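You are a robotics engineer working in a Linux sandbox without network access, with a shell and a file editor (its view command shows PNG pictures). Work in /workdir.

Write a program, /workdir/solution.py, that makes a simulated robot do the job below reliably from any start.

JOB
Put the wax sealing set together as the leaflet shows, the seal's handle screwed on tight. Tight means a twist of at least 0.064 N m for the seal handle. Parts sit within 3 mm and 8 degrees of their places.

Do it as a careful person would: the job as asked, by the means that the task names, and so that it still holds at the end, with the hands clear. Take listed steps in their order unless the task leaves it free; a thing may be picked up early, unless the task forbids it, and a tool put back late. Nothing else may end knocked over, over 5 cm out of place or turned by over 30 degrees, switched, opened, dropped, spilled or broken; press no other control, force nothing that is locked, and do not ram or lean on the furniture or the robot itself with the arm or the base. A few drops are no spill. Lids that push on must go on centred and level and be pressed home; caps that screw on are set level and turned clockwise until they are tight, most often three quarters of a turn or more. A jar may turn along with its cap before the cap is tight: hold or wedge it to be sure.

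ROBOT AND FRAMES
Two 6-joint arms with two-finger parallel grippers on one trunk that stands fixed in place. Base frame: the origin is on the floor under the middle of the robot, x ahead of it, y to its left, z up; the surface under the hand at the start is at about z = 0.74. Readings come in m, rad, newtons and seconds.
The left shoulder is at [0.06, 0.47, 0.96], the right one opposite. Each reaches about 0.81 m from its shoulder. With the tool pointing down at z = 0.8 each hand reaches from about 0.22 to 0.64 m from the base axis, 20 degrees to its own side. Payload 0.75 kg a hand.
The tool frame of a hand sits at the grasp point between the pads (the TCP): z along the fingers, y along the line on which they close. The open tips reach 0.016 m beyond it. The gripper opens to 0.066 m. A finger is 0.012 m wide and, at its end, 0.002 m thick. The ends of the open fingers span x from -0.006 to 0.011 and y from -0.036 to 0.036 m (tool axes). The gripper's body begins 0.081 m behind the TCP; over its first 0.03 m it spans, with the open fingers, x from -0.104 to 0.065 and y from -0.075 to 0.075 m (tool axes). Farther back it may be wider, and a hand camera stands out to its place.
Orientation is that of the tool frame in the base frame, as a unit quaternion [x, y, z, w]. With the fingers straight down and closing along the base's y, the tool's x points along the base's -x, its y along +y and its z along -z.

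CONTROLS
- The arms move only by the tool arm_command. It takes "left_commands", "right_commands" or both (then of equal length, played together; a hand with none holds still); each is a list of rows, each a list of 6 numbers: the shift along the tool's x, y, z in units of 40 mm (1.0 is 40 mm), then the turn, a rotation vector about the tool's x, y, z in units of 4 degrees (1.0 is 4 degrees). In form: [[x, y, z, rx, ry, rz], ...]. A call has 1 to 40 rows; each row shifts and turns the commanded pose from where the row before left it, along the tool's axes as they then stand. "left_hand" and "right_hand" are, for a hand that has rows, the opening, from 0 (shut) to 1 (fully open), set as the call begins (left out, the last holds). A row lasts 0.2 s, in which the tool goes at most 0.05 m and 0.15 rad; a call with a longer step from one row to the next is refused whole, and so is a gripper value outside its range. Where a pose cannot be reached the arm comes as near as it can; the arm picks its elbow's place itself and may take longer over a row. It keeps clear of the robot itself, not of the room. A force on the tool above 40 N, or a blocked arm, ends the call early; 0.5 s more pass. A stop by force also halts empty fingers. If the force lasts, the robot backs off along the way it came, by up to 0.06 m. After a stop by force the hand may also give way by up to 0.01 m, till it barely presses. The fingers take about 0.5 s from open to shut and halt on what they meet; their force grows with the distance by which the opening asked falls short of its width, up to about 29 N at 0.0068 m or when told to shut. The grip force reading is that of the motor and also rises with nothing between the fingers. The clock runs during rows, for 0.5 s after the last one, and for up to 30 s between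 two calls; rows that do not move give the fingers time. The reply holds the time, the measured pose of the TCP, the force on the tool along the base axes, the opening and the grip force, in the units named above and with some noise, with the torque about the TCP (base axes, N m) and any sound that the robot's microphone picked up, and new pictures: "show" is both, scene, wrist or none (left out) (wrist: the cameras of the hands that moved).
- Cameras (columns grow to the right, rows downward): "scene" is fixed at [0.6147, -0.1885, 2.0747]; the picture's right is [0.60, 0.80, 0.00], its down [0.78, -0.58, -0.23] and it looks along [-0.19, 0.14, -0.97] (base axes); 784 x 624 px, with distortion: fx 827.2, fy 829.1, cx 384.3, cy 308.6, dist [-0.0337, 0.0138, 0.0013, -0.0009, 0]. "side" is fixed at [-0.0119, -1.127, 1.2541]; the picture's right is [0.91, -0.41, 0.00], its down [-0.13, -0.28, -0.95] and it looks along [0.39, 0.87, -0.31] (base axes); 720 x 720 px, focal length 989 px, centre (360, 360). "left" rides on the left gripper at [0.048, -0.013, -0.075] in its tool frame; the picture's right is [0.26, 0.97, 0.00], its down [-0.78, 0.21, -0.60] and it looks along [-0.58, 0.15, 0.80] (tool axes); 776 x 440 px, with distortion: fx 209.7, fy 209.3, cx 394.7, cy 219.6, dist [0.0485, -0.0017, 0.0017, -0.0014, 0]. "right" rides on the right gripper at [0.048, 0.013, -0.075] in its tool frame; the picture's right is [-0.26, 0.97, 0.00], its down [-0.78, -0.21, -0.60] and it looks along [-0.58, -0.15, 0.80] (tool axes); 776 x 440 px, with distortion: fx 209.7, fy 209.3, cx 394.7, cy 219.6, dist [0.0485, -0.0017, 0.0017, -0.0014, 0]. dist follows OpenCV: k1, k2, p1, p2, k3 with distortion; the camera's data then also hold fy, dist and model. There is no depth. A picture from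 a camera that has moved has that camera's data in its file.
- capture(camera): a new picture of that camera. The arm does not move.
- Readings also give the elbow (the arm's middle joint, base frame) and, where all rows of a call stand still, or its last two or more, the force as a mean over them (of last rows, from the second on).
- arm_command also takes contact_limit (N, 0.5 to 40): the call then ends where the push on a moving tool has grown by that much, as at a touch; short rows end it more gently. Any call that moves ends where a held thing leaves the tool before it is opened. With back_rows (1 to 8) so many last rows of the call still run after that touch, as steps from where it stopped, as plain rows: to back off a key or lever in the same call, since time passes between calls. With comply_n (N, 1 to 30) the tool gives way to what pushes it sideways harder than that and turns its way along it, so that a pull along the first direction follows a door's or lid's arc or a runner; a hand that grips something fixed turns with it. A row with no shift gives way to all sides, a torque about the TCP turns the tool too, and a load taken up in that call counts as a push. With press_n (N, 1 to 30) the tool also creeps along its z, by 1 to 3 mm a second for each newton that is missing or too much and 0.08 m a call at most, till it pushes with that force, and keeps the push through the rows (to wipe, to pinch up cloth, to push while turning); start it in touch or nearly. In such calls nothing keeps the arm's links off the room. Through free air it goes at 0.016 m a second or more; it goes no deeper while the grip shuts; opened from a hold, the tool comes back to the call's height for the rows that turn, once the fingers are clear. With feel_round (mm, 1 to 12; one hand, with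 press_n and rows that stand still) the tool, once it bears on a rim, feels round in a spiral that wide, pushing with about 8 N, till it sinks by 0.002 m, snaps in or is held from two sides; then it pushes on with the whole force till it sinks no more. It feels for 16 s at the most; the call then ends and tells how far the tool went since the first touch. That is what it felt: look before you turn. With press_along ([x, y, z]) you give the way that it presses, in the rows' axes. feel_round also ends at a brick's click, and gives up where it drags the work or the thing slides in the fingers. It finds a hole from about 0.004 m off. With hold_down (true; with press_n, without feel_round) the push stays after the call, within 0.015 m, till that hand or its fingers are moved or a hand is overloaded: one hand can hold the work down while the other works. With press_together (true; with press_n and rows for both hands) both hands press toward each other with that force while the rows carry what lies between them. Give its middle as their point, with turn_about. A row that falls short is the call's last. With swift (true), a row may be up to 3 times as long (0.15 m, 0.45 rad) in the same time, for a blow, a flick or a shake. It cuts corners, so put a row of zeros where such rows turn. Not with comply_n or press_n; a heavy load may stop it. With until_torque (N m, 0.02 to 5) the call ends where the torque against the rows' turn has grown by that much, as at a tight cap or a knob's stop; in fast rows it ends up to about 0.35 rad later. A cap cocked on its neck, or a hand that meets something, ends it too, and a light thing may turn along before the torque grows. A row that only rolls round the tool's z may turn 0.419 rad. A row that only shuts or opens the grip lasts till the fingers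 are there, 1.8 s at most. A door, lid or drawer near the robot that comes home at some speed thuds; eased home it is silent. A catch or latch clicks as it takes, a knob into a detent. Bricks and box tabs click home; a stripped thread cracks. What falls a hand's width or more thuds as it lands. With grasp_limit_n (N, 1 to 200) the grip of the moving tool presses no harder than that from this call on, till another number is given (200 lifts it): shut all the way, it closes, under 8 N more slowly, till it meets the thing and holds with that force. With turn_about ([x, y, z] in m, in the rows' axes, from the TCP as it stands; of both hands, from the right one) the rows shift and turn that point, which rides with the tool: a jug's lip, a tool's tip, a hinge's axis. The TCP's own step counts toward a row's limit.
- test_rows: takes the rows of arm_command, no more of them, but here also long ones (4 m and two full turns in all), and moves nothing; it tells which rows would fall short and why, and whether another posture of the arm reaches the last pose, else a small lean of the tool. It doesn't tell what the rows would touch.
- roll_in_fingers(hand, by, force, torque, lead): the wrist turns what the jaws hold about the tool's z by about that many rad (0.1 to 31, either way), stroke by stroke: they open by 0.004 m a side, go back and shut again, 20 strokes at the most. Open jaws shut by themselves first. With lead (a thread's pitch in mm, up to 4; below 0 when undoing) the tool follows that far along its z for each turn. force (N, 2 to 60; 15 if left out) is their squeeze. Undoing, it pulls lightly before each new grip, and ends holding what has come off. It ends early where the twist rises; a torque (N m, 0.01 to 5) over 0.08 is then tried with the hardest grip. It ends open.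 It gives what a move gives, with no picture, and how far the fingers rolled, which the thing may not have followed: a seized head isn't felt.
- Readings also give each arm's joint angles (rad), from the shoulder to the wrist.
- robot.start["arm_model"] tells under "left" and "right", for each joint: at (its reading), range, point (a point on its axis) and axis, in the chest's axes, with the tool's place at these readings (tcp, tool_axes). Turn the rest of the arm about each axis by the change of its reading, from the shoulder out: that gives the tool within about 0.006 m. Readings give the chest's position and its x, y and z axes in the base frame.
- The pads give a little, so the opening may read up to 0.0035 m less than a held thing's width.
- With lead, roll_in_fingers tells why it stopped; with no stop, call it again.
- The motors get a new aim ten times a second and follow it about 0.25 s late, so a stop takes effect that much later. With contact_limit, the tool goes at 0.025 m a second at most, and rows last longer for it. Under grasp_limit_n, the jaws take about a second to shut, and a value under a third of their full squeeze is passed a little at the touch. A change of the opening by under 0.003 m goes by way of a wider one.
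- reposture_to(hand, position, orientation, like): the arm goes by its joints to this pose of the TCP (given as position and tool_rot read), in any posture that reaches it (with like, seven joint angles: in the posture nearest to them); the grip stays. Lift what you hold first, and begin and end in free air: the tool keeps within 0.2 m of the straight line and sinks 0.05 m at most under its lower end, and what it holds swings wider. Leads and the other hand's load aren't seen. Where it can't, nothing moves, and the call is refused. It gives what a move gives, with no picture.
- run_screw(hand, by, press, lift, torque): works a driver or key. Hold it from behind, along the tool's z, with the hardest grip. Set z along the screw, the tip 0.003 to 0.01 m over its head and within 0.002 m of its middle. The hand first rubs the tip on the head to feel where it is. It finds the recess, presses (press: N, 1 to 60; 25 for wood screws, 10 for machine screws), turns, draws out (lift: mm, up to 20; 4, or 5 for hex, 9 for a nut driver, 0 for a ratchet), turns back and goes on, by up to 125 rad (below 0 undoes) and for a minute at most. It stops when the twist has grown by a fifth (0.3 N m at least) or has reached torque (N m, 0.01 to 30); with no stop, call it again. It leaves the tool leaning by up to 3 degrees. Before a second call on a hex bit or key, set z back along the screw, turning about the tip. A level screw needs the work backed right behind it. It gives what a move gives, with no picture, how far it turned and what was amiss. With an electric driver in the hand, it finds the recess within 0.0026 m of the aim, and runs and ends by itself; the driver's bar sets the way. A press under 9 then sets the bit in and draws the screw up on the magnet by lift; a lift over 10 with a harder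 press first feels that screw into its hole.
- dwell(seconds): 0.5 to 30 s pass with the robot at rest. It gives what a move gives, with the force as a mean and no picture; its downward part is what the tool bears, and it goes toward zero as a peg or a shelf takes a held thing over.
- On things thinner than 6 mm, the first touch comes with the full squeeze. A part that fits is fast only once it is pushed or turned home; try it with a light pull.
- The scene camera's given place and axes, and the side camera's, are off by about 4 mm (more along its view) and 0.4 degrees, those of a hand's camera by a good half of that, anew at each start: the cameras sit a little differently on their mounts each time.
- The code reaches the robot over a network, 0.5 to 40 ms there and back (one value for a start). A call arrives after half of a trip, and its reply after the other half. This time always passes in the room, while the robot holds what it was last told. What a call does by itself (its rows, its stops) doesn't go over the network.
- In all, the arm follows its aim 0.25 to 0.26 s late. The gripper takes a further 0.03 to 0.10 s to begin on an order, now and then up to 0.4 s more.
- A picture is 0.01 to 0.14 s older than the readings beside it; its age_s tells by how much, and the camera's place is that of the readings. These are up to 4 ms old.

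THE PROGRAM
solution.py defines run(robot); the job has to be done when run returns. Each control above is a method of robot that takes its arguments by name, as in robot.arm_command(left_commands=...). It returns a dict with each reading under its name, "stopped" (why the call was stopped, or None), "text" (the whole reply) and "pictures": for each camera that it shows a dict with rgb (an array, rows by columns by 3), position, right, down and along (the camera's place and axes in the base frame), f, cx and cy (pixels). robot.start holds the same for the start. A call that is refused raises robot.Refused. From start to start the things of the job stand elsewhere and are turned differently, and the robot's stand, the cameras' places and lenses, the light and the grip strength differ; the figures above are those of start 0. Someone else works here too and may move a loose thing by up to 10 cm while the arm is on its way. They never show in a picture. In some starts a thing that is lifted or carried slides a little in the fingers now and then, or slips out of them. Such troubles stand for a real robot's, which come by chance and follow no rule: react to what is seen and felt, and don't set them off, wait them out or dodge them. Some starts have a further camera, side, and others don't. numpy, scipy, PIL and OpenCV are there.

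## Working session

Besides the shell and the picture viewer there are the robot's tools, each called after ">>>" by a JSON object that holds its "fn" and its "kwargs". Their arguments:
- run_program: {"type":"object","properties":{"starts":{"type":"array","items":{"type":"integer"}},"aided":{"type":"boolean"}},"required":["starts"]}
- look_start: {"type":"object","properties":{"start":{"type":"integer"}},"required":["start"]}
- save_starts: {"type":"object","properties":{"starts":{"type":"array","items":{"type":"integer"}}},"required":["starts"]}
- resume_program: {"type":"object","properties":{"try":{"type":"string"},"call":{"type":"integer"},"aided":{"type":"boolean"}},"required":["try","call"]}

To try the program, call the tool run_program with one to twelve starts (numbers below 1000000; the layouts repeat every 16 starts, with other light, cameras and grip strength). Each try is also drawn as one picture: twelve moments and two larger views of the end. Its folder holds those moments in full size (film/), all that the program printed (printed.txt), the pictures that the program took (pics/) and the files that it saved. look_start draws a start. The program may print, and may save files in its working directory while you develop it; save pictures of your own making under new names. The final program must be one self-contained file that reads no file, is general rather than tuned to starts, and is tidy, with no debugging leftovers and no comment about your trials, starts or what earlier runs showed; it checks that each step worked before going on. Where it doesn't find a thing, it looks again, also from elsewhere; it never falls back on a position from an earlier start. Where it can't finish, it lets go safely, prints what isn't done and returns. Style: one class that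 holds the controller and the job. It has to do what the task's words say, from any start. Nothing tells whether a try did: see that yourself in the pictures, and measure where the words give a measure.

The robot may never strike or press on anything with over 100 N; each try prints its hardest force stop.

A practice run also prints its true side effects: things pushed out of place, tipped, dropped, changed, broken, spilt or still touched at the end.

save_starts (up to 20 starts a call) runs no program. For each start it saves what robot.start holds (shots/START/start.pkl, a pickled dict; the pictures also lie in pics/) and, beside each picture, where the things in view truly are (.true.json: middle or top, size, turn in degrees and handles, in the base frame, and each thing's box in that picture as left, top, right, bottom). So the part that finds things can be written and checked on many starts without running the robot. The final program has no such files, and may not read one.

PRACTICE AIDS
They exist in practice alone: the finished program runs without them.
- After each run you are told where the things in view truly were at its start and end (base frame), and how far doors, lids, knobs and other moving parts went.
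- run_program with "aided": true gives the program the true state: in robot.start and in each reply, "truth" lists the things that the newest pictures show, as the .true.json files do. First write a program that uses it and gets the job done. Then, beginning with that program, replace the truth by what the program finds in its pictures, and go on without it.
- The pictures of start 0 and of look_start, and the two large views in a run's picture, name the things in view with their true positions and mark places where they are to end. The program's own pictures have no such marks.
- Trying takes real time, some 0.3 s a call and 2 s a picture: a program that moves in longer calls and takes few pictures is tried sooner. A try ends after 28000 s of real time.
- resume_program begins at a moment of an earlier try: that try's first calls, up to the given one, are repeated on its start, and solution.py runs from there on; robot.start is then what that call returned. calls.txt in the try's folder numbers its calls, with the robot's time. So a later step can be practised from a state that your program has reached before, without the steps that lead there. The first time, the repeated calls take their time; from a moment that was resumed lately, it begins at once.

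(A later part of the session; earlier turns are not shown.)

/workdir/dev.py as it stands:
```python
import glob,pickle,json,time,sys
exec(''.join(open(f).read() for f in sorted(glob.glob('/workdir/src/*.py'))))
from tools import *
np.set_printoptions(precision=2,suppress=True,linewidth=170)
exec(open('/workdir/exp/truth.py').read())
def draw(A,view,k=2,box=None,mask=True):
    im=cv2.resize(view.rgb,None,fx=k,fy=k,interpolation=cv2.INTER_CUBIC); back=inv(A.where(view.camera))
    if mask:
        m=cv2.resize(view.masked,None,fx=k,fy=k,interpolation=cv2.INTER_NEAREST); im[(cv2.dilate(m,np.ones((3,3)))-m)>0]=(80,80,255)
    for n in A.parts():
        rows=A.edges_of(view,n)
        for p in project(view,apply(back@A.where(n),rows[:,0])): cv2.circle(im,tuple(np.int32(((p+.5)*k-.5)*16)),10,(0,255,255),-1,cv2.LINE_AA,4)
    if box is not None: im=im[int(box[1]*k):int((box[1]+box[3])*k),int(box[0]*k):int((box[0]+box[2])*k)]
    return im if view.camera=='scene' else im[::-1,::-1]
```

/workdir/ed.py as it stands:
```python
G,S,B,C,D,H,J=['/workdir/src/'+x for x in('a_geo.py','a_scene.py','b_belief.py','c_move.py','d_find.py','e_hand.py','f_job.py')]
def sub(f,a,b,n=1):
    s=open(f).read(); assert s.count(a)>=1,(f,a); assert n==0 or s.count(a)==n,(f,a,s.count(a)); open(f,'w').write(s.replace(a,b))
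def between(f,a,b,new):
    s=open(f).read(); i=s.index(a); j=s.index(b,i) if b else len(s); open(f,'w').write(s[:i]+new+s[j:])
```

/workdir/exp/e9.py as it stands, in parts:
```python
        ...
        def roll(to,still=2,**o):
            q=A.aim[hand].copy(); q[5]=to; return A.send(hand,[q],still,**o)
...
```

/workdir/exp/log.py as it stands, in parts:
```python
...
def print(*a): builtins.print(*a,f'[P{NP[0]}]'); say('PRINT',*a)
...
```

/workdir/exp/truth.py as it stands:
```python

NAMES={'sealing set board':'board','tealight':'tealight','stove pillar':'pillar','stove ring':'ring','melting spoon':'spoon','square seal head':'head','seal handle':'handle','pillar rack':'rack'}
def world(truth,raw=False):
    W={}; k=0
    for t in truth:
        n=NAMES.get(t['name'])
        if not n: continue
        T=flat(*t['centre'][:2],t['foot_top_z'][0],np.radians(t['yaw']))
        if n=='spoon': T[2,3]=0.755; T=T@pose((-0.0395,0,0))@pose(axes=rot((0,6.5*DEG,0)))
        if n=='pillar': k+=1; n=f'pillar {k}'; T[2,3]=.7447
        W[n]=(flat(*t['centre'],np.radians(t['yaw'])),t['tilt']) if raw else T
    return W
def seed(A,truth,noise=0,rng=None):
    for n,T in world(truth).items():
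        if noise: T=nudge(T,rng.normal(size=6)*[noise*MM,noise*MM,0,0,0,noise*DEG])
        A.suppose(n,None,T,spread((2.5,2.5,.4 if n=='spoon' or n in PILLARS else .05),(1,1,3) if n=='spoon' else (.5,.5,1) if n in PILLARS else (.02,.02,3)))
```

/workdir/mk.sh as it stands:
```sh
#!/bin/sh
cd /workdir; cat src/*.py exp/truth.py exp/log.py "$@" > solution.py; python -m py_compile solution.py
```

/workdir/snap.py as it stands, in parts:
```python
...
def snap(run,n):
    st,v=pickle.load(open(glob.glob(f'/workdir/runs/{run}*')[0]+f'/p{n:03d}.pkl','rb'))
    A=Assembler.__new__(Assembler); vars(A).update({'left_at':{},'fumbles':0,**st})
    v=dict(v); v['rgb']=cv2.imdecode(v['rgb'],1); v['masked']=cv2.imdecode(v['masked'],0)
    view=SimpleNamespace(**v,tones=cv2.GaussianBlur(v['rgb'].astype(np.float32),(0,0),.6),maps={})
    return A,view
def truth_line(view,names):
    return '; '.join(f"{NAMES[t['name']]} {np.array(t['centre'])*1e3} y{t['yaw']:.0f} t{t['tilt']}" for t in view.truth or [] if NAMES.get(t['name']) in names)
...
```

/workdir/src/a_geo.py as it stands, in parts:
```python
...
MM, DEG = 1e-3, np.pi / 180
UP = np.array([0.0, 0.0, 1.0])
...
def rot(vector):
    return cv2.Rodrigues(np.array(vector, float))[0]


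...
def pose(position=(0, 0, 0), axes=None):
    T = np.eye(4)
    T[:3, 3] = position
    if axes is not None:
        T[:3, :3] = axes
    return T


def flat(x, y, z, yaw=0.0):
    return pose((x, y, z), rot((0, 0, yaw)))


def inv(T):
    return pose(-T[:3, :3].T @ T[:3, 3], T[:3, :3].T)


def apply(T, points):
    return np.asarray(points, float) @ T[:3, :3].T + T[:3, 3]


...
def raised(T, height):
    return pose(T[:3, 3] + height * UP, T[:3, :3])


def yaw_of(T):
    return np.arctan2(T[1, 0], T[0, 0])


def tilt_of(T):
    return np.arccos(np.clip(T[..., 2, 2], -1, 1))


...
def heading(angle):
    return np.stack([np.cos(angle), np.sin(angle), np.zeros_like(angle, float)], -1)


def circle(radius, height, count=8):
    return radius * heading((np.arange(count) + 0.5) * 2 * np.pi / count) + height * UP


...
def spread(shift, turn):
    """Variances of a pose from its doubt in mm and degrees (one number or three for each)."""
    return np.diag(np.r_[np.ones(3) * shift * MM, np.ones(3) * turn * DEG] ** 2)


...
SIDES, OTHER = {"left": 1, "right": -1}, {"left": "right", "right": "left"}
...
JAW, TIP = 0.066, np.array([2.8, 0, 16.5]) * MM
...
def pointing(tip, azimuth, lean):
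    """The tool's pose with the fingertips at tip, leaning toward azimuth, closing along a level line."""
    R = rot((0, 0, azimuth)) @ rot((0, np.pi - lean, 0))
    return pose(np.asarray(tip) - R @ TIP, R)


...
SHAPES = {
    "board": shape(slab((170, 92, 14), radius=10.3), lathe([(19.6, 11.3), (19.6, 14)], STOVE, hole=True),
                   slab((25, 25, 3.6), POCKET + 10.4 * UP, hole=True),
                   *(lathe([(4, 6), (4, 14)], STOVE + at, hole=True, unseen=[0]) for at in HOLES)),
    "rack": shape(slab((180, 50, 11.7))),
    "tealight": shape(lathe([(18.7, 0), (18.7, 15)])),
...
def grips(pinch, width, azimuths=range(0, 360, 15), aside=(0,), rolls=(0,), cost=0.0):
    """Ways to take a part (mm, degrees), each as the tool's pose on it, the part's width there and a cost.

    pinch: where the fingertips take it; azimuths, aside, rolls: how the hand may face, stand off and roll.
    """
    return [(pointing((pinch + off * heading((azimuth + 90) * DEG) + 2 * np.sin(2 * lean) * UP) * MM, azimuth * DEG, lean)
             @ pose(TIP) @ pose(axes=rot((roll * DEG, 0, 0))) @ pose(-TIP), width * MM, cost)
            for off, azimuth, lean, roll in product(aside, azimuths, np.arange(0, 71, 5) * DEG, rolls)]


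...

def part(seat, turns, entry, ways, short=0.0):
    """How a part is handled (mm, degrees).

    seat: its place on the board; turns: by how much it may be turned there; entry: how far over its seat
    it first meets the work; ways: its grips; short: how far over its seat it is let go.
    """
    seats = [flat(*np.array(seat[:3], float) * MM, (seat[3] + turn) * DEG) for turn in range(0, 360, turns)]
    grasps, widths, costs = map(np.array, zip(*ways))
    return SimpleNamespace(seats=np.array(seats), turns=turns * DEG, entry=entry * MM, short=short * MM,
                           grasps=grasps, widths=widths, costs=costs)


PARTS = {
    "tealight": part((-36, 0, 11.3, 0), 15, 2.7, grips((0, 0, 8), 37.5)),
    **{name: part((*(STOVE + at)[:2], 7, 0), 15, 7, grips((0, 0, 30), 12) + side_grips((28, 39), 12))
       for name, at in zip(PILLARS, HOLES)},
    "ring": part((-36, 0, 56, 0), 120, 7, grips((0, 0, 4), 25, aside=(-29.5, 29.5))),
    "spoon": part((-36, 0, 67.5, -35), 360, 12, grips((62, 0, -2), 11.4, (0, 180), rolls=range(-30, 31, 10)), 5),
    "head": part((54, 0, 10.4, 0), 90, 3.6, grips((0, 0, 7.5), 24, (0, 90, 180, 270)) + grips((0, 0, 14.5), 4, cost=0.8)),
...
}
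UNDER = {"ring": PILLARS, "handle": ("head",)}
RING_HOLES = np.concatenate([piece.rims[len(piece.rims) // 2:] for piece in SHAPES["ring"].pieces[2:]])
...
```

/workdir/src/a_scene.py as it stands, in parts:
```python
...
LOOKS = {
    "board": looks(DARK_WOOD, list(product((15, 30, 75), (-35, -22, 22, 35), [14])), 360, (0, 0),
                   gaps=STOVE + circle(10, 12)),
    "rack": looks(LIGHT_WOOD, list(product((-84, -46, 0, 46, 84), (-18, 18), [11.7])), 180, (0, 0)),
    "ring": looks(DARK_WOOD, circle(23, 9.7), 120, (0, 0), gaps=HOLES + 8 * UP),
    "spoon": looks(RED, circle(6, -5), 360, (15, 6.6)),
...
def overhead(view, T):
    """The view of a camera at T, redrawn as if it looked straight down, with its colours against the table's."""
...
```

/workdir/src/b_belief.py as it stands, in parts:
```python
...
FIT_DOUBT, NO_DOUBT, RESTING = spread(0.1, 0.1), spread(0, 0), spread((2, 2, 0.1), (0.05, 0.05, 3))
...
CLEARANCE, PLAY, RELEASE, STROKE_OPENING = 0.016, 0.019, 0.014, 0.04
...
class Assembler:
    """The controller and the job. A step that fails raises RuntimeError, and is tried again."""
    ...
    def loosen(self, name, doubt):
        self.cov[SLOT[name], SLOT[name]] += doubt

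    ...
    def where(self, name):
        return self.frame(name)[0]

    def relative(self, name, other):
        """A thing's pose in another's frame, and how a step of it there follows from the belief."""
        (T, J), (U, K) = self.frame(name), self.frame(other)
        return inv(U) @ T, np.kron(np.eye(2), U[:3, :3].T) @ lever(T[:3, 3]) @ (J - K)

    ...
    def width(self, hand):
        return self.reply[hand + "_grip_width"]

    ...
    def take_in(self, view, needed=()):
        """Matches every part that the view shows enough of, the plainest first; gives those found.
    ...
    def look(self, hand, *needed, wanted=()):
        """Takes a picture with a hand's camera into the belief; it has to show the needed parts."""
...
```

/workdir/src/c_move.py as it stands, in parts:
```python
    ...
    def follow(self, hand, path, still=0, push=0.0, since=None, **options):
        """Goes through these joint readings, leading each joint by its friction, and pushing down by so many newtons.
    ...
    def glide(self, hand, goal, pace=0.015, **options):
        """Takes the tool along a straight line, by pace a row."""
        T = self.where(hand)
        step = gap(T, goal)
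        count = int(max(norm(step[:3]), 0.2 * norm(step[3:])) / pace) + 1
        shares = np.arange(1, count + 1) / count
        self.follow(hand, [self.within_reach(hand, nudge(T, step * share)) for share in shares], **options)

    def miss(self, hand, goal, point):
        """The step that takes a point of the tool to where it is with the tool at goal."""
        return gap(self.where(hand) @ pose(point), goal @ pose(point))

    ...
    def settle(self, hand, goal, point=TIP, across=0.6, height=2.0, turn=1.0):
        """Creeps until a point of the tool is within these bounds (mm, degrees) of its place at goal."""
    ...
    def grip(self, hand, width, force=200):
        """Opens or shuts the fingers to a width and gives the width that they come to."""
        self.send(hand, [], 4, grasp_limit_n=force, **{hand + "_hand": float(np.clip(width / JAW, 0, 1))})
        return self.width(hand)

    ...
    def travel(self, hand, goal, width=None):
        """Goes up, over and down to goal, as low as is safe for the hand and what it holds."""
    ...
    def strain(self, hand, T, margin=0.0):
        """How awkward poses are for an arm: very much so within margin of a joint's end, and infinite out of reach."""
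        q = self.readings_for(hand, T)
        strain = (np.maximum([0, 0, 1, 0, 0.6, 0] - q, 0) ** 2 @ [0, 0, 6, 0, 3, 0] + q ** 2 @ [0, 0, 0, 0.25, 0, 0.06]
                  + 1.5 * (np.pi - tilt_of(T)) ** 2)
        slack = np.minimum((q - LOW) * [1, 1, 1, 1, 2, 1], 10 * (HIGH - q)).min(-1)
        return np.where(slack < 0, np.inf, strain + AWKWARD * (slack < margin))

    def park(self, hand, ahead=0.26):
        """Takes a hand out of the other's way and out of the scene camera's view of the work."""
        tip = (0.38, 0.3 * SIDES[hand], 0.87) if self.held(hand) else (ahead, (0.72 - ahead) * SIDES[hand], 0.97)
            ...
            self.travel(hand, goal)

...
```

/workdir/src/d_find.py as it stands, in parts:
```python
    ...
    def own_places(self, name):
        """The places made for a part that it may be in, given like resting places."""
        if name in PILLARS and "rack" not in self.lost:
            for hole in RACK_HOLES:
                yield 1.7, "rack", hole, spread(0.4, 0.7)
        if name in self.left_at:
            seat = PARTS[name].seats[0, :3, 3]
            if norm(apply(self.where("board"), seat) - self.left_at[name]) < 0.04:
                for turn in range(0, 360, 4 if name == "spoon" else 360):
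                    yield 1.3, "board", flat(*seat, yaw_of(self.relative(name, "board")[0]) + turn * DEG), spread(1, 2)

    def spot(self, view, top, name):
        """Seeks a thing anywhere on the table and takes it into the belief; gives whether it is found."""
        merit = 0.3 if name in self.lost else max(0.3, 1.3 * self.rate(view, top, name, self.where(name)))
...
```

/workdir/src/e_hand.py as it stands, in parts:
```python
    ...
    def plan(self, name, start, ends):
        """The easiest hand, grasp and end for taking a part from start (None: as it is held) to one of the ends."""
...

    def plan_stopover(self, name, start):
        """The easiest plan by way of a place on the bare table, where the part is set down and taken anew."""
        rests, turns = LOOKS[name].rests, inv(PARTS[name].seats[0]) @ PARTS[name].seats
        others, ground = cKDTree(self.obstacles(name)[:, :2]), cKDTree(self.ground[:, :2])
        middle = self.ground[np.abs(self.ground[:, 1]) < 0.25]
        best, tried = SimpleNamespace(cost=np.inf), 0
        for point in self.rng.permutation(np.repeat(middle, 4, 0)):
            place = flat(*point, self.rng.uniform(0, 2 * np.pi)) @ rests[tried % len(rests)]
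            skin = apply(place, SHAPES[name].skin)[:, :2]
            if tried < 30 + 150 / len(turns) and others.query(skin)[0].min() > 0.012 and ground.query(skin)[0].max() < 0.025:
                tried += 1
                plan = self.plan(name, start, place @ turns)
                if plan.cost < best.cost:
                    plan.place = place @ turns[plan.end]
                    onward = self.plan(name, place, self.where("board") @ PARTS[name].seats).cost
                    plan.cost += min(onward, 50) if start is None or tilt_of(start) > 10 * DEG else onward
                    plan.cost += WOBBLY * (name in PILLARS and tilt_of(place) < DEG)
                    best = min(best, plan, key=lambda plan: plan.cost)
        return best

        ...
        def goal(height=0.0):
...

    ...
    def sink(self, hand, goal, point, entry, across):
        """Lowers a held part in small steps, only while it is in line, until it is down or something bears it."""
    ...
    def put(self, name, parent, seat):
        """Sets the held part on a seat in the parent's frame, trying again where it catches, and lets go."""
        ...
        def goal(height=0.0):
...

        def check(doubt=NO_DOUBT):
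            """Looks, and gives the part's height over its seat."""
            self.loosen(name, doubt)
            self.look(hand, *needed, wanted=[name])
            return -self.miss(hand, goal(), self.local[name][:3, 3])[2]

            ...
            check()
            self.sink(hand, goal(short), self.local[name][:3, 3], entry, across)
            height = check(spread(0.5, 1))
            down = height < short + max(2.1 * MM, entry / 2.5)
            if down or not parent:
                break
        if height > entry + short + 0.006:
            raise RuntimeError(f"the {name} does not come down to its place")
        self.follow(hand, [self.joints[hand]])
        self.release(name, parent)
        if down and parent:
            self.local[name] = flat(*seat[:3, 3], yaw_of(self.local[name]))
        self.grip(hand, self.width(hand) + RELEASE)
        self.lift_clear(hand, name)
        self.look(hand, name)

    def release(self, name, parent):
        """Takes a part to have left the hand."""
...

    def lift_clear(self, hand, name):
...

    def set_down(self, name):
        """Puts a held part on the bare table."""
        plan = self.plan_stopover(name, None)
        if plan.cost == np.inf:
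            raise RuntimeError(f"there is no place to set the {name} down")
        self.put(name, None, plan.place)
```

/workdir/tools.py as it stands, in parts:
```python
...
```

```bash
cd /workdir; cat snap.py; sed -n '/>put spoon board/,$p' runs/028_start77/log.txt | grep -v " c \[" | head -70 | cut -c1-190
```

```text
from dev import *
def snap(run,n):
    st,v=pickle.load(open(glob.glob(f'/workdir/runs/{run}*')[0]+f'/p{n:03d}.pkl','rb'))
    A=Assembler.__new__(Assembler); vars(A).update({'left_at':{},'fumbles':0,**st})
    v=dict(v); v['rgb']=cv2.imdecode(v['rgb'],1); v['masked']=cv2.imdecode(v['masked'],0)
    view=SimpleNamespace(**v,tones=cv2.GaussianBlur(v['rgb'].astype(np.float32),(0,0),.6),maps={})
    return A,view
def truth_line(view,names):
    return '; '.join(f"{NAMES[t['name']]} {np.array(t['centre'])*1e3} y{t['yaw']:.0f} t{t['tilt']}" for t in view.truth or [] if NAMES.get(t['name']) in names)
if __name__=='__main__':
    run=sys.argv[1]; ims=[]; ns=[int(a) for a in sys.argv[2:] if a.isdigit()]; names=[a for a in sys.argv[2:] if not a.isdigit()]
    for n in ns:
        A,view=snap(run,n); A.take_in(view,view.needed); print(n,truth_line(view,names))
        im=draw(A,view,2,None,False); 
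        im=im[100:800,300:1250] if view.camera!='scene' else cv2.resize(im,(950,700),interpolation=cv2.INTER_AREA)
        ims.append(cv2.resize(im,None,fx=.66,fy=.66,interpolation=cv2.INTER_AREA) if len(ns)>2 else im)
    sheet(ims,2,labels=ns)
 >put spoon board [-36.    0.   67.5]/-35/0  #347 t449/600
  >travel right [543.7  -2.3 852.9]/-124/150  #347 t449/600
  P64 #352 boa/287:100 spo/194:84+83 rin/106:93 rac/104:99 han/50:94 pil3/32:62
    held spoon [-50.3   0.3  47.2] ax[-28.7  -0.4] yaw-0.4 on board [-36.7   1.9 100.6] ax[-0.2 -1. ] yaw-35.0 w 0.0106
  P65 #355 boa/306:98 spo/195:85+85 rac/168:97 rin/73:96 han/43:93 pil3/24:75
    held spoon [-50.3   0.2  47.2] ax[-28.8  -0.4] yaw-0.3 on board [-36.2   0.7  88. ] ax[-0.2 -0.1] yaw-34.9 w 0.0106
  >settle right [543.6  -2.  838.2]/-125/150 [-50.3   0.2  47.2] 0.6  #355 t461/615
  <settle True
  P66 #359 boa/322:97 spo/194:76+77 rac/177:97 han/37:97 rin/36:89 tea/23:114 pil3/22:73
    held spoon [-50.3   0.1  47.2] ax[-28.8  -0.5] yaw-0.3 on board [-34.5  -0.5  78.9] ax[-0.   0.7] yaw-35.1 w 0.0106
  >sink right [543.5  -2.1 828.2]/-125/150 [-50.3   0.1  47.2] 0.012 0.6  #359 t464/622
  P67 #363 boa/324:94 spo/185:74 spo/185:62+73 rac/185:99 han/33:94 rin/26:73
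    held spoon [-51.    0.6  45.5] ax[-28.2   0.8] yaw-0.2 on board [-34.1  -1.8  73.7] ax[-0.6 -0.6] yaw-35.1 w 0.0106
  >grip right 0.0246  #364 t469/631
  <grip 0.0244
  P68 #368 boa/317:91 spo/184:35 spo/184:39+44+49+39 rac/178:98 rin/81:58 tea/25:115 pil3/21:76
     spoon on board [-36.   -0.   67.5] ax[ 0. -0.] yaw-35.0 
PRINT Step failed: not where it should be: spoon
>recover  #368 t473/638
 >grip left 0.0392  #368 t473/638
 <grip 0.0391
 >grip right 0.0384  #369 t475/640
 <grip 0.0385
 >survey  #371 t478/642
  >travel right [ 262.8 -460.1  986.5]/178/180  #371 t478/642
  >travel left [527.   94.2 917.8]/141/170 0.066  #373 t490/649
  P69 #377 boa/179:87 rin/136:88 spo/113:41 hea/62:90 rac/33:100 pil2/30:97
  spot spoon False
  >travel left [262.8 460.1 986.5]/-178/180  #377 t501/682
  >travel right [510.2 -18.6 913.7]/-135/160 0.066  #379 t526/694
  P70 #383 boa/243:93 spo/229:36 rin/139:82 rac/96:100
  spot spoon False
  >travel right [ 262.8 -460.1  986.5]/178/180  #383 t538/723
  P71 #387 boa/199:94 spo/165:44 rac/164:100 rin/115:75 han/71:89 hea/47:96
  spot spoon (None, '[561.1  13.3 817. ] ax[-17.6 -35.2] yaw-138.8')
doubted ['spoon']
>inspect  #387 t562/748
>fit spoon  #387 t562/748
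 plan spoon cost=4.822 hand=right grasp=[65.5 -8.2 13.7]/-0/142 width=0.0114 end=0 turn=[0. 0. 0.]/0/0
 >plan_stopover spoon [561.1  13.3 817. ]/-139/43  #387 t562/748
 <plan_stopover cost=2.648 hand=right grasp=[60.4  0.  15.7]/180/165 width=0.0114 end=0 turn=[0. 0. 0.]/0/0 place=[ 435. -150.  755.]/125/7
 >take spoon cost=2.648 hand=right grasp=[60.4  0.  15.7]/180/165 width=0.0114 end=0 turn=[0. 0. 0.]/0/0 place=[ 435. -150.  755.]/125/7  #387 t562/753
  >travel right [522.  -26.3 874.5]/45/151 0.066  #387 t562/753
  P72 #391 spo/233:57 spo/233:55+58+87(6mmW) boa/200:96(3mm) rac/200:100 rin/138:88 hea/73:89 han/36:100 pil2/21:76
 <take False
>fit spoon  #391 t585/768
 plan spoon cost=2.05 hand=left grasp=[58.5 -8.2 13.7]/180/142 width=0.0114 end=0 turn=[0. 0. 0.]/0/0
 >take spoon cost=2.05 hand=left grasp=[58.5 -8.2 13.7]/180/142 width=0.0114 end=0 turn=[0. 0. 0.]/0/0  #391 t585/768
  >travel right [ 262.8 -460.1  986.5]/178/180  #391 t585/768
  >travel left [523.2 -10.9 880.7]/44/136 0.066  #393 t597/776
  P73 #397 spo/181:90+89 rin/166:95 boa/155:100 hea/62:90 pil1/38:79
  P74 #400 boa/210:99 spo/168:93 rin/123:95 rac/41:100 pil1/32:84
  P75 #403 spo/410:72 boa/224:96 hea/97:70 rin/88:86 pil3/61:93
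  >settle left [522.8 -10.6 784. ]/44/136 across=0.8 height=1.3 #403 t617/795
  <settle True
  >grip left 0  #407 t620/797
  <grip 0.0107
  P76 #411 spo/301:34 spo/301:37+29+47+31 boa/186:99 rin/103:35 pil3/63:56 hea/44:80 rac/25:100
    held spoon [59.1 13.3 -7.4] ax[-24.2  26. ] yaw-167.0 on board [ -0.1 -23.5  89.8] ax[ 28.6 -36.2] yaw-44.1 w 0.0107
PRINT Step failed: not where it should be: spoon
>recover  #411 t624/807
 >survey  #412 t628/810
  >travel left [382.8 300.1 886.5]/-178/180  #412 t628/810
  P77 #415 boa/198:95 rac/164:100 rin/137:74 han/69:91 hea/47:96 spo/27:19
doubted ['ring']
>fit spoon  #415 t637/820
 plan spoon cost=0.9374 hand=left grasp=[59.1 -8.  13.2]/180/142 width=0.0107 end=0 turn=[0. 0. 0.]/0/0
 >put spoon board [-36.    0.   67.5]/-35/0  #415 t637/820
  >travel left [542.2   9.  850.8]/55/141  #415 t637/820
  P78 #418 spo/303:34 spo/303:30+35+41+31 boa/120:67 boa/120:67+68+68+68 rin/129:47 hea/106:83 rac/99:100
```

```bash
cd /workdir; export OMP_NUM_THREADS=1 OPENBLAS_NUM_THREADS=1; cp -r src old/src_028; cat dev.py | head -30; cat > t37.py <<'E'
from snap import *
for run,n in (('028_start77',74),('028_start77',75)):
    A,view=snap(run,n); A.take_in(view,view.needed)
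    T=inv(A.where('board'))@A.where('spoon'); S=PARTS['spoon'].seats[0]; U=inv(S)@T
    print(np.round(U[:3,3]*1e3,1), np.round(Rotation.from_matrix(U[:3,:3]).as_euler('ZYX',degrees=True),1))
E
python t37.py; sed -n '/>put spoon board/,$p' runs/028_start72/log.txt | grep -E "P[0-9]|spot|PRINT" | head -24 | cut -c1-170
```

```text
import glob,pickle,json,time,sys
exec(''.join(open(f).read() for f in sorted(glob.glob('/workdir/src/*.py'))))
from tools import *
np.set_printoptions(precision=2,suppress=True,linewidth=170)
exec(open('/workdir/exp/truth.py').read())
def draw(A,view,k=2,box=None,mask=True):
    im=cv2.resize(view.rgb,None,fx=k,fy=k,interpolation=cv2.INTER_CUBIC); back=inv(A.where(view.camera))
    if mask:
        m=cv2.resize(view.masked,None,fx=k,fy=k,interpolation=cv2.INTER_NEAREST); im[(cv2.dilate(m,np.ones((3,3)))-m)>0]=(80,80,255)
    for n in A.parts():
        rows=A.edges_of(view,n)
        for p in project(view,apply(back@A.where(n),rows[:,0])): cv2.circle(im,tuple(np.int32(((p+.5)*k-.5)*16)),10,(0,255,255),-1,cv2.LINE_AA,4)
    if box is not None: im=im[int(box[1]*k):int((box[1]+box[3])*k),int(box[0]*k):int((box[0]+box[2])*k)]
    return im if view.camera=='scene' else im[::-1,::-1]
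[42.8  3.2 15.8] [-7.8 53.2  7.5]
[42.8  3.2 15.8] [-7.9 53.2  7.5]
  P55 #298 spo/211:91 boa/167:100 rac/123:76 hea/54:91
  P56 #301 spo/213:90+89 rac/171:80 boa/167:100 hea/72:92
  P57 #305 spo/215:90 rac/171:74 boa/164:99 hea/71:90 rin/30:100
  P58 #314 spo/213:85+86 boa/172:98 rac/159:92 hea/70:90 rin/32:94
  P59 #319 spo/201:31 spo/201:31+35+40+39 rac/193:98 boa/146:95 rin/81:69 hea/48:92 pil3/20:65
PRINT Step failed: not where it should be: spoon
  P60 #325 spo/232:41 boa/162:99 rin/129:80 rac/110:95 hea/43:74
  spot spoon False
  P61 #331 boa/181:89 rin/139:81 spo/115:50 han/84:93 rac/56:98 pil2/30:83
  spot spoon False
  P62 #335 spo/166:46 rac/162:99 boa/137:97 rin/113:78 han/53:83 hea/39:77
  spot spoon False
  P63 #341 spo/166:45 rac/162:99 boa/137:95 rin/114:77 han/53:83 hea/39:77
  spot spoon False
  P64 #347 rac/124:98 hea/70:83
  spot spoon False
  P65 #350 rac/173:99 han/78:97 hea/43:95 boa/28:96
  spot spoon False
  P66 #356 spo/231:43 rin/186:79 boa/159:99 rac/109:94 hea/41:80
  spot spoon False
  P67 #359 boa/107:94 rac/67:100 spo/37:32 hea/31:87
  spot spoon False
  P68 #363 han/57:98
  spot spoon False
```

```bash
cd /workdir; export OMP_NUM_THREADS=1 OPENBLAS_NUM_THREADS=1; python - <<'E'
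from ed import *
sub(G,'''    return [(pointing((pinch + off * heading((azimuth + 90) * DEG) + 2 * np.sin(2 * lean) * UP) * MM, azimuth * DEG, lean)
             @ pose(TIP) @ pose(axes=rot((roll * DEG, 0, 0))) @ pose(-TIP), width * MM, cost)
''','''    return [(pose(axes=rot((roll * DEG, 0, 0)))
             @ pointing((pinch + off * heading((azimuth + 90) * DEG) + 2 * np.sin(2 * lean) * UP) * MM, azimuth * DEG, lean),
             width * MM, cost)
''')
sub(G,"how the hand may face, stand off and roll.","how the hand may face, stand off\n    and roll about the part's x axis.")
sub(G,"def part(seat, turns, entry, ways, short=0.0):","def part(seat, turns, entry, ways, mark=0.0, short=0.0):")
sub(G,'''it first meets the work; ways: its grips; short: how far over its seat it is let go.''','''it first meets the work; ways: its grips; mark: the point on its x axis by which it is steered; short: how
    far over its seat the lowering aims, so as not to press on the work.''')
sub(G,'''entry=entry * MM, short=short * MM,
                           grasps''','''entry=entry * MM, short=short * MM,
                           mark=np.array([mark * MM, 0, 0]), grasps''')
sub(G,"rolls=range(-30, 31, 10)), 5),","rolls=range(-30, 31, 10)), 30, 1.5),")
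sub(G,'''UNDER = {"ring"''','''TIPPED_SPOON = pose(np.array([43, 0, 16]) * MM, rot((0, 53 * DEG, 0)))
UNDER = {"ring"''')
sub(D,'''yaw_of(self.relative(name, "board")[0]) + turn * DEG), spread(1, 2)
''','''yaw_of(self.relative(name, "board")[0]) + turn * DEG), spread(1, 2)
            for turn in range(-30, 31, 5) if name == "spoon" else ():
                yield 1.2, None, self.where("board") @ PARTS[name].seats[0] @ flat(0, 0, 0, turn * DEG) @ TIPPED_SPOON, spread(2, 4)
''')
sub(D,'"""The places made for a part that it may be in, given like resting places."""','"""The places made for a part that it may be in, or have tipped from, given like resting places."""')
sub(H,'''    def plan_stopover(self, name, start):''','''    def plan_stopover(self, name, start, rests=None):''')
sub(H,"rests, turns = LOOKS[name].rests, inv","rests, turns = rests or LOOKS[name].rests, inv")
between(H,'''        def check(doubt=NO_DOUBT):''','''        self.follow(hand, [self.joints[hand]])
        self.release''','''        def mark():
            return apply(self.local[name], PARTS[name].mark)

        def check(doubt=NO_DOUBT):
            """Looks, and gives the part's height over its seat."""
            self.loosen(name, doubt)
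            self.look(hand, *needed, wanted=[name])
            return -self.miss(hand, goal(), mark())[2]

        self.park(OTHER[hand])
        self.travel(hand, goal(entry + 0.018))
        height = check(spread(0.5, 1.5))
        for aside in np.r_[np.zeros((2, 3)), circle(0.8 * MM, 0, 4)]:
            if height < entry + 0.003:
                self.glide(hand, raised(self.where(hand), entry + 0.01 - height), 0.005)
                check(spread(0.3, 0.7))
            if self.strain(hand, goal(entry + 0.003)) == np.inf:
                raise RuntimeError(f"the {name} does not reach its place as it is held")
            self.glide(hand, goal(entry + 0.008), 0.005)
            check()
            self.settle(hand, goal(entry + 0.003), mark(), across)
            check()
            for _ in range(2):
                self.sink(hand, goal(short), mark(), entry, across)
                height = check(spread(0.5, 1))
                if not 2.1 * MM < height < entry - 1.5 * MM:
                    break
            down = height < max(2.1 * MM, entry / 2.5)
            if down or not parent:
                break
        if height > entry + short + 0.006:
            raise RuntimeError(f"the {name} does not come down to its place")
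''')
between(H,'''    def set_down(self, name):''',None,'''    def set_down(self, name):
        """Puts a held part on the bare table: the way it rests there, or else the way it hangs in the hand."""
        hanging = pointing(0 * UP, 0, 0) @ self.local[name]
        lowest = min(0, apply(hanging, SHAPES[name].skin)[:, 2].min())
        for rests in (None, [raised(hanging, 0.004 - lowest)]):
            if (plan := self.plan_stopover(name, None, rests)).cost < np.inf:
                return self.put(name, None, plan.place)
        raise RuntimeError(f"there is no place to set the {name} down")
''')
E
cat > t38.py <<'E'
from snap import *
for run,ns in (('028_start72',(60,61,62)),('028_start77',(69,70,71))):
  for n in ns:
    A,view=snap(run,n); A.take_in(view); top=overhead(view,A.where(view.camera))
    ok=A.spot(view,top,'spoon'); T=A.where('spoon')
    print(run,n,view.camera,ok,T[:3,3]*1e3,np.degrees(yaw_of(T)).round(),np.degrees(tilt_of(T)).round(),truth_line(view,['spoon']))
A,view=snap('028_start77',78)
A.put=lambda *a:print('put',a); A.set_down('spoon')
E
python t38.py
```

```text
028_start72 60 right camera True [472.65 -96.63 823.82] -147.0 55.0 spoon [ 454. -107.  789.] y-147 t54
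028_start72 61 left camera True [473.06 -94.99 823.42] -147.0 59.0 spoon [ 454. -107.  789.] y-147 t54
028_start72 62 scene True [472.11 -96.94 824.98] -147.0 55.0 spoon [ 454. -107.  789.] y-147 t54
028_start77 69 left camera False [582.13  53.04 807.57] -125.0 0.0 spoon [549.   1. 789.] y-132 t54
028_start77 70 right camera True [559.88  15.19 823.42] -132.0 55.0 spoon [549.   1. 789.] y-132 t54
028_start77 71 scene True [559.55  15.43 824.67] -132.0 55.0 spoon [549.   1. 789.] y-132 t54
put ('spoon', None, array([[ 0.91, -0.02,  0.41,  0.41],
       [-0.19,  0.87,  0.46,  0.21],
       [-0.37, -0.5 ,  0.78,  0.78],
       [ 0.  ,  0.  ,  0.  ,  1.  ]]))
```

```bash
cd /workdir; cat exp/drop2.py; cat > exp/tip.py <<'E'

_rel=Assembler.release
PARTS['spoon'].short=0.009
def _release(self,name,parent):
    if name=='spoon' and parent: PARTS['spoon'].short=0.0015
    return _rel(self,name,parent)
Assembler.release=_release
_sink=Assembler.sink
def _sink2(self,hand,goal,point,entry,across):
    return _sink(self,hand,goal,point,entry,across)
_put=Assembler.put
def _put2(self,name,parent,seat):
    if name=='spoon' and parent and PARTS['spoon'].short>0.005:
        hand=self.parent[name]; self.park(OTHER[hand])
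        goal=lambda h: raised(self.where(parent)@seat,h)@inv(self.local[name])
        self.travel(hand,goal(.03)); self.look(hand,name,parent); self.glide(hand,goal(.015),.005); self.look(hand,name,parent)
        self.settle(hand,goal(.008),self.local[name][:3,3],.8,1); self.release(name,parent)
        self.local[name]=seat.copy(); self.grip(hand,self.width(hand)+RELEASE); self.lift_clear(hand,name); self.look(hand,name); return
    return _put(self,name,parent,seat)
Assembler.put=_put2
E
sed -i 's/1300/1700/' exp/log.py; grep -n 1700 exp/log.py; ./mk.sh exp/tip.py
```

```text
# ---- practice: let each of these parts fall once somewhere on its way
_travel=Assembler.travel; DROPPED=set(); RNG=np.random.default_rng(int(time.time()*1e3)%100000)
ONLY=('tealight','ring','spoon','head','handle'); CAP=2200
def travel(s,hand,goal,width=None):
    n=s.held(hand)
    if n and n.startswith(ONLY) and n not in DROPPED:
        DROPPED.add(n); T=s.where(hand); far=RNG.choice([0,.1,.4,.7])
        U=raised(nudge(T,gap(T,goal)*far),0); U[2,3]=max(T[2,3]+.02,U[2,3]+far*.05)
        _travel(s,hand,U)
        s.send(hand,[s.readings_for(hand,nudge(s.where(hand),np.r_[RNG.normal(size=2)*.01,.02,0,0,0]))],**{hand+'_hand':min(1,(s.width(hand)+.004)/JAW)})
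        s.grip(hand,0)
        raise RuntimeError(f'DROP {n} {far}')
    return _travel(s,hand,goal,width)
Assembler.travel=travel
91:_run=run; CAP=1700
```

>>> {"fn": "run_program", "kwargs": {"starts": [79,80,82,88], "aided": true}}

```text
start 79: the program ran to its end; ended at 1172 s after 791 calls; force stops 0; side effects: none; picture: runs/029_start79/film.png
truly, at the start (base frame, m): sealing set board middle [0.506, -0.06, 0.747], turned -84.0 degrees; tealight middle [0.505, 0.115, 0.747], turned -136.0 degrees; stove pillar middle [0.367, 0.095, 0.773], turned -78.0 degrees; stove pillar middle [0.376, 0.05, 0.773], turned -78.0 degrees; stove pillar middle [0.386, 0.005, 0.773], turned -78.0 degrees; stove ring middle [0.517, -0.236, 0.745], turned -168.0 degrees; melting spoon middle [0.356, -0.201, 0.748], turned -97.0 degrees; square seal head middle [0.571, 0.228, 0.75], turned -52.0 degrees; seal handle middle [0.418, -0.235, 0.773], turned 20.0 degrees; pillar rack middle [0.381, 0.027, 0.746], turned -78.0 degrees; daisy washi roll middle [0.379, -0.454, 0.747], turned -90.0 degrees; maple washi roll middle [0.306, -0.454, 0.755], turned -90.0 degrees; starry washi roll middle [0.452, -0.454, 0.747], turned -90.0 degrees; maple washi roll middle [0.379, -0.527, 0.747], turned -90.0 degrees; starry washi roll middle [0.452, -0.527, 0.747], turned -90.0 degrees; spotted washi roll middle [0.306, -0.527, 0.747], turned -90.0 degrees
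truly, at the end (base frame, m): sealing set board middle [0.503, -0.06, 0.747], turned -85.0 degrees; tealight middle [0.501, -0.025, 0.759], turned -137.0 degrees; stove pillar middle [0.488, -0.052, 0.775], turned -86.0 degrees; stove pillar middle [0.532, -0.021, 0.775], turned -114.0 degrees; stove pillar middle [0.483, 0.001, 0.775], turned -69.0 degrees; stove ring middle [0.5, -0.024, 0.801], turned 155.0 degrees; melting spoon middle [0.481, -0.057, 0.805], turned -120.0 degrees; square seal head middle [0.508, -0.114, 0.761], turned -178.0 degrees; seal handle middle [0.508, -0.114, 0.797], turned 20.0 degrees; maple washi roll middle [0.306, -0.454, 0.755], turned -90.0 degrees; letter-w type block middle [0.376, 0.483, 0.752], turned -86.0 degrees; spotted washi roll middle [0.306, -0.527, 0.747], turned -90.0 degrees; locking wedge middle [0.361, 0.55, 0.75], turned -10.0 degrees; daisy washi roll middle [0.379, -0.454, 0.747], turned -90.0 degrees; maple washi roll middle [0.379, -0.527, 0.747], turned -90.0 degrees; letter-t type block middle [0.411, 0.41, 0.752], turned -85.0 degrees
Step failed: not where it should be: spoon [P58]
The set is together and the handle is tight. [P119]

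start 80: the program ran to its end; ended at 1058 s after 816 calls; force stops 0; side effects: none; picture: runs/029_start80/film.png
truly, at the start (base frame, m): sealing set board middle [0.515, 0.005, 0.747], turned -78.0 degrees; tealight middle [0.521, 0.21, 0.747], turned 20.0 degrees; stove pillar middle [0.377, 0.136, 0.773], turned -79.0 degrees; stove pillar middle [0.386, 0.091, 0.773], turned -79.0 degrees; stove pillar middle [0.395, 0.046, 0.773], turned -79.0 degrees; stove ring middle [0.514, -0.255, 0.745], turned 140.0 degrees; melting spoon middle [0.347, -0.108, 0.748], turned -88.0 degrees; square seal head middle [0.457, -0.146, 0.75], turned -77.0 degrees; seal handle middle [0.512, -0.135, 0.773], turned -162.0 degrees; pillar rack middle [0.39, 0.068, 0.746], turned -79.0 degrees; letter-m type block middle [0.426, 0.33, 0.752], turned -87.0 degrees
truly, at the end (base frame, m): sealing set board middle [0.516, 0.004, 0.747], turned -79.0 degrees; tealight middle [0.508, 0.039, 0.759], turned -3.0 degrees; stove pillar middle [0.54, 0.045, 0.775], turned -63.0 degrees; stove pillar middle [0.488, 0.062, 0.775], turned -80.0 degrees; stove pillar middle [0.499, 0.009, 0.775], turned -79.0 degrees; stove ring middle [0.509, 0.039, 0.801], turned 41.0 degrees; melting spoon middle [0.493, 0.002, 0.805], turned -114.0 degrees; square seal head middle [0.526, -0.049, 0.761], turned -82.0 degrees; seal handle middle [0.526, -0.049, 0.797], turned -157.0 degrees; maple washi roll middle [0.306, -0.454, 0.755], turned -90.0 degrees; spotted washi roll middle [0.306, -0.527, 0.747], turned -90.0 degrees; letter-w type block middle [0.376, 0.483, 0.752], turned -86.0 degrees; locking wedge middle [0.361, 0.55, 0.75], turned -10.0 degrees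; daisy washi roll middle [0.379, -0.454, 0.747], turned -90.0 degrees; maple washi roll middle [0.379, -0.527, 0.747], turned -90.0 degrees; letter-t type block middle [0.411, 0.41, 0.752], turned -85.0 degrees
The set is together and the handle is tight. [P114]

start 82: the program ran to its end; ended at 1055 s after 700 calls; force stops 0; side effects: none; picture: runs/029_start82/film.png
truly, at the start (base frame, m): sealing set board middle [0.509, -0.03, 0.747], turned -87.0 degrees; tealight middle [0.523, 0.11, 0.747], turned 34.0 degrees; stove pillar middle [0.341, 0.156, 0.773], turned -90.0 degrees; stove pillar middle [0.341, 0.11, 0.773], turned -90.0 degrees; stove pillar middle [0.342, 0.064, 0.773], turned -90.0 degrees; stove ring middle [0.524, -0.198, 0.745], turned -144.0 degrees; melting spoon middle [0.382, -0.176, 0.748], turned -110.0 degrees; square seal head middle [0.384, -0.067, 0.75], turned -164.0 degrees; seal handle middle [0.482, 0.187, 0.773], turned 101.0 degrees; letter-m type block middle [0.426, 0.33, 0.752], turned -87.0 degrees; pillar rack middle [0.342, 0.087, 0.746], turned -90.0 degrees; letter-u type block middle [0.511, 0.335, 0.752], turned -94.0 degrees; letter-t type block middle [0.411, 0.41, 0.752], turned -85.0 degrees; letter-w type block middle [0.376, 0.483, 0.752], turned -86.0 degrees; sealing set leaflet middle [0.695, -0.025, 0.873], turned -90.0 degrees; type holder middle [0.516, 0.505, 0.753], turned -90.0 degrees
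truly, at the end (base frame, m): sealing set board middle [0.507, -0.03, 0.747], turned -88.0 degrees; tealight middle [0.507, 0.005, 0.759], turned -11.0 degrees; stove pillar middle [0.538, 0.007, 0.775], turned -30.0 degrees; stove pillar middle [0.492, -0.021, 0.775], turned -102.0 degrees; stove pillar middle [0.49, 0.032, 0.775], turned -74.0 degrees; stove ring middle [0.506, 0.006, 0.801], turned -88.0 degrees; melting spoon middle [0.484, -0.027, 0.805], turned -123.0 degrees; square seal head middle [0.509, -0.084, 0.761], turned -91.0 degrees; seal handle middle [0.509, -0.084, 0.797], turned 178.0 degrees; maple washi roll middle [0.306, -0.454, 0.755], turned -90.0 degrees; spotted washi roll middle [0.306, -0.527, 0.747], turned -90.0 degrees; letter-w type block middle [0.376, 0.483, 0.752], turned -86.0 degrees; daisy washi roll middle [0.379, -0.454, 0.747], turned -90.0 degrees; locking wedge middle [0.361, 0.55, 0.75], turned -10.0 degrees; maple washi roll middle [0.379, -0.527, 0.747], turned -90.0 degrees; striped washi roll middle [0.306, -0.6, 0.747], turned -90.0 degrees
Step failed: the spoon has slipped from the fingers [P53]
Step failed: stopped in row 3 (right hand): the held thing left the tool; the commanded pose is now the measured one [P53]
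The set is together and the handle is tight. [P96]

start 88: the program ran to its end; ended at 1198 s after 804 calls; force stops 0; side effects: none; picture: runs/029_start88/film.png
truly, at the start (base frame, m): sealing set board middle [0.49, -0.105, 0.747], turned -106.0 degrees; tealight middle [0.484, 0.145, 0.747], turned 52.0 degrees; stove pillar middle [0.347, 0.055, 0.773], turned -83.0 degrees; stove pillar middle [0.352, 0.01, 0.773], turned -83.0 degrees; stove pillar middle [0.358, -0.036, 0.773], turned -83.0 degrees; stove ring middle [0.481, -0.27, 0.745], turned 0.0 degrees; melting spoon middle [0.377, -0.218, 0.748], turned -98.0 degrees; square seal head middle [0.4, 0.122, 0.75], turned -52.0 degrees; seal handle middle [0.546, 0.116, 0.773], turned 60.0 degrees; pillar rack middle [0.355, -0.013, 0.746], turned -83.0 degrees; letter-m type block middle [0.426, 0.28, 0.752], turned -87.0 degrees; letter-u type block middle [0.511, 0.285, 0.752], turned -94.0 degrees; letter-t type block middle [0.411, 0.36, 0.752], turned -85.0 degrees; sealing set leaflet middle [0.69, -0.091, 0.873], turned -93.0 degrees; maple washi roll middle [0.306, -0.504, 0.755], turned -90.0 degrees; letter-w type block middle [0.376, 0.433, 0.752], turned -86.0 degrees
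truly, at the end (base frame, m): sealing set board middle [0.493, -0.104, 0.747], turned -106.0 degrees; tealight middle [0.503, -0.07, 0.759], turned -61.0 degrees; stove pillar middle [0.495, -0.039, 0.775], turned -105.0 degrees; stove pillar middle [0.533, -0.078, 0.775], turned -105.0 degrees; stove pillar middle [0.481, -0.091, 0.775], turned -90.0 degrees; stove ring middle [0.503, -0.07, 0.801], turned 14.0 degrees; melting spoon middle [0.472, -0.096, 0.805], turned -141.0 degrees; square seal head middle [0.478, -0.156, 0.761], turned -19.0 degrees; seal handle middle [0.478, -0.156, 0.797], turned 38.0 degrees; maple washi roll middle [0.306, -0.504, 0.755], turned -90.0 degrees; locking wedge middle [0.361, 0.5, 0.75], turned -10.0 degrees; letter-w type block middle [0.376, 0.433, 0.752], turned -86.0 degrees; daisy washi roll middle [0.379, -0.504, 0.747], turned -90.0 degrees; spotted washi roll middle [0.306, -0.577, 0.747], turned -90.0 degrees; letter-v type block middle [0.431, 0.495, 0.752], turned -95.0 degrees; maple washi roll middle [0.379, -0.577, 0.747], turned -90.0 degrees
Step failed: not where it should be: spoon [P57]
The set is together and the handle is tight. [P119]
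```

```bash
cd /workdir; python brief.py 029; sed -n '/>put spoon board/,/>fit head/p' runs/029_start79/log.txt | grep -v " c \[" | tail -32 | cut -c1-170
```

```text
029_79  S tea@89l25. pil1@148r25~. pil3@224r20~~. pil2@284l20. rin@359r15.. spo@435r5~ !here it should be: spoon! S spo@522r36~_T. spo@581r5. hea@640l25_T. hea@705r0~. han@774r5. screw@821r0x37:--------FF I END 1172
029_80  S tea@90l15~. pil1@152l20. pil3@207l20~~. pil2@270l10. rin@320r30. spo@392r15~ hea@438r15~. han@497r20.~..~..~. screw@666r25x22:-------------FF I END 1058
029_82  S tea@88l20~. pil1@152l25. pil3@209r25~. pil2@282l15. rin@348r25. spo@423r10 !slipped from the fingers! ! is now the measured one! S spo@473r10 hea@516r15~. han@576l40. screw@650r20x29:~----------FF I END 1054
029_88  S tea@88l35. pil1@153r15. pil2@227r15. pil3@277r5. rin@326r10~. spo@382r0~ !here it should be: spoon! S ?spo I spo@506r31_T. spo@590r0~. hea@645r35. han@706l10_T. han@770r15. screw@841r0x37:--------FF I END 1197
 >put spoon board [-36.    0.   67.5]/-35/0  #411 t609/907
  >travel right [474.  -76.9 852.1]/-119/174  #411 t609/907
  P74 #415 boa/252:98 spo/206:85+85 rac/178:96 rin/26:88
    held spoon [-58.3  -0.1  20. ] ax[-5.1 -0.4] yaw0.0 on board [-37.1  -2.   99.6] ax[1.2 0.7] yaw-35.0 w 0.0104
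  P75 #418 boa/262:97 spo/208:88+88 rac/175:99 rin/21:90
    held spoon [-58.3  -0.1  19.9] ax[-5.  -0.5] yaw0.0 on board [-35.7  -0.5  88.8] ax[-0.   0.2] yaw-35.0 w 0.0104
  >settle right [474.1 -76.3 837.5]/-119/175 [-28.5  -0.1  17.3] 0.6  #418 t619/925
  <settle True
  P76 #424 boa/256:96 spo/209:85+83 rac/171:99 rin/26:92
    held spoon [-58.4  -0.2  19.9] ax[-4.9 -0.5] yaw0.1 on board [-36.6  -0.2  81.1] ax[ 0.2 -0. ] yaw-35.1 w 0.0104
  >sink right [474.  -76.3 824.1]/-119/175 [-28.5  -0.2  17.3] 0.012 0.6  #424 t624/933
  P77 #438 rac/251:99 boa/237:95 spo/206:93 rin/26:96
    held spoon [-58.5  -0.4  20. ] ax[-4.4 -0.1] yaw0.1 on board [-37.5   1.5  67.8] ax[ 0.2 -0.7] yaw-35.0 w 0.0104
  >grip right 0.0244  #439 t636/952
  <grip 0.0249
  P78 #443 spo/383:88+89 boa/208:98 rac/139:99 rin/72:92 pil3/21:86
     spoon on board [-37.3   1.2  67.6] ax[ 0.7 -0.5] yaw-35.2 
>fit head  #443 t640/958
```

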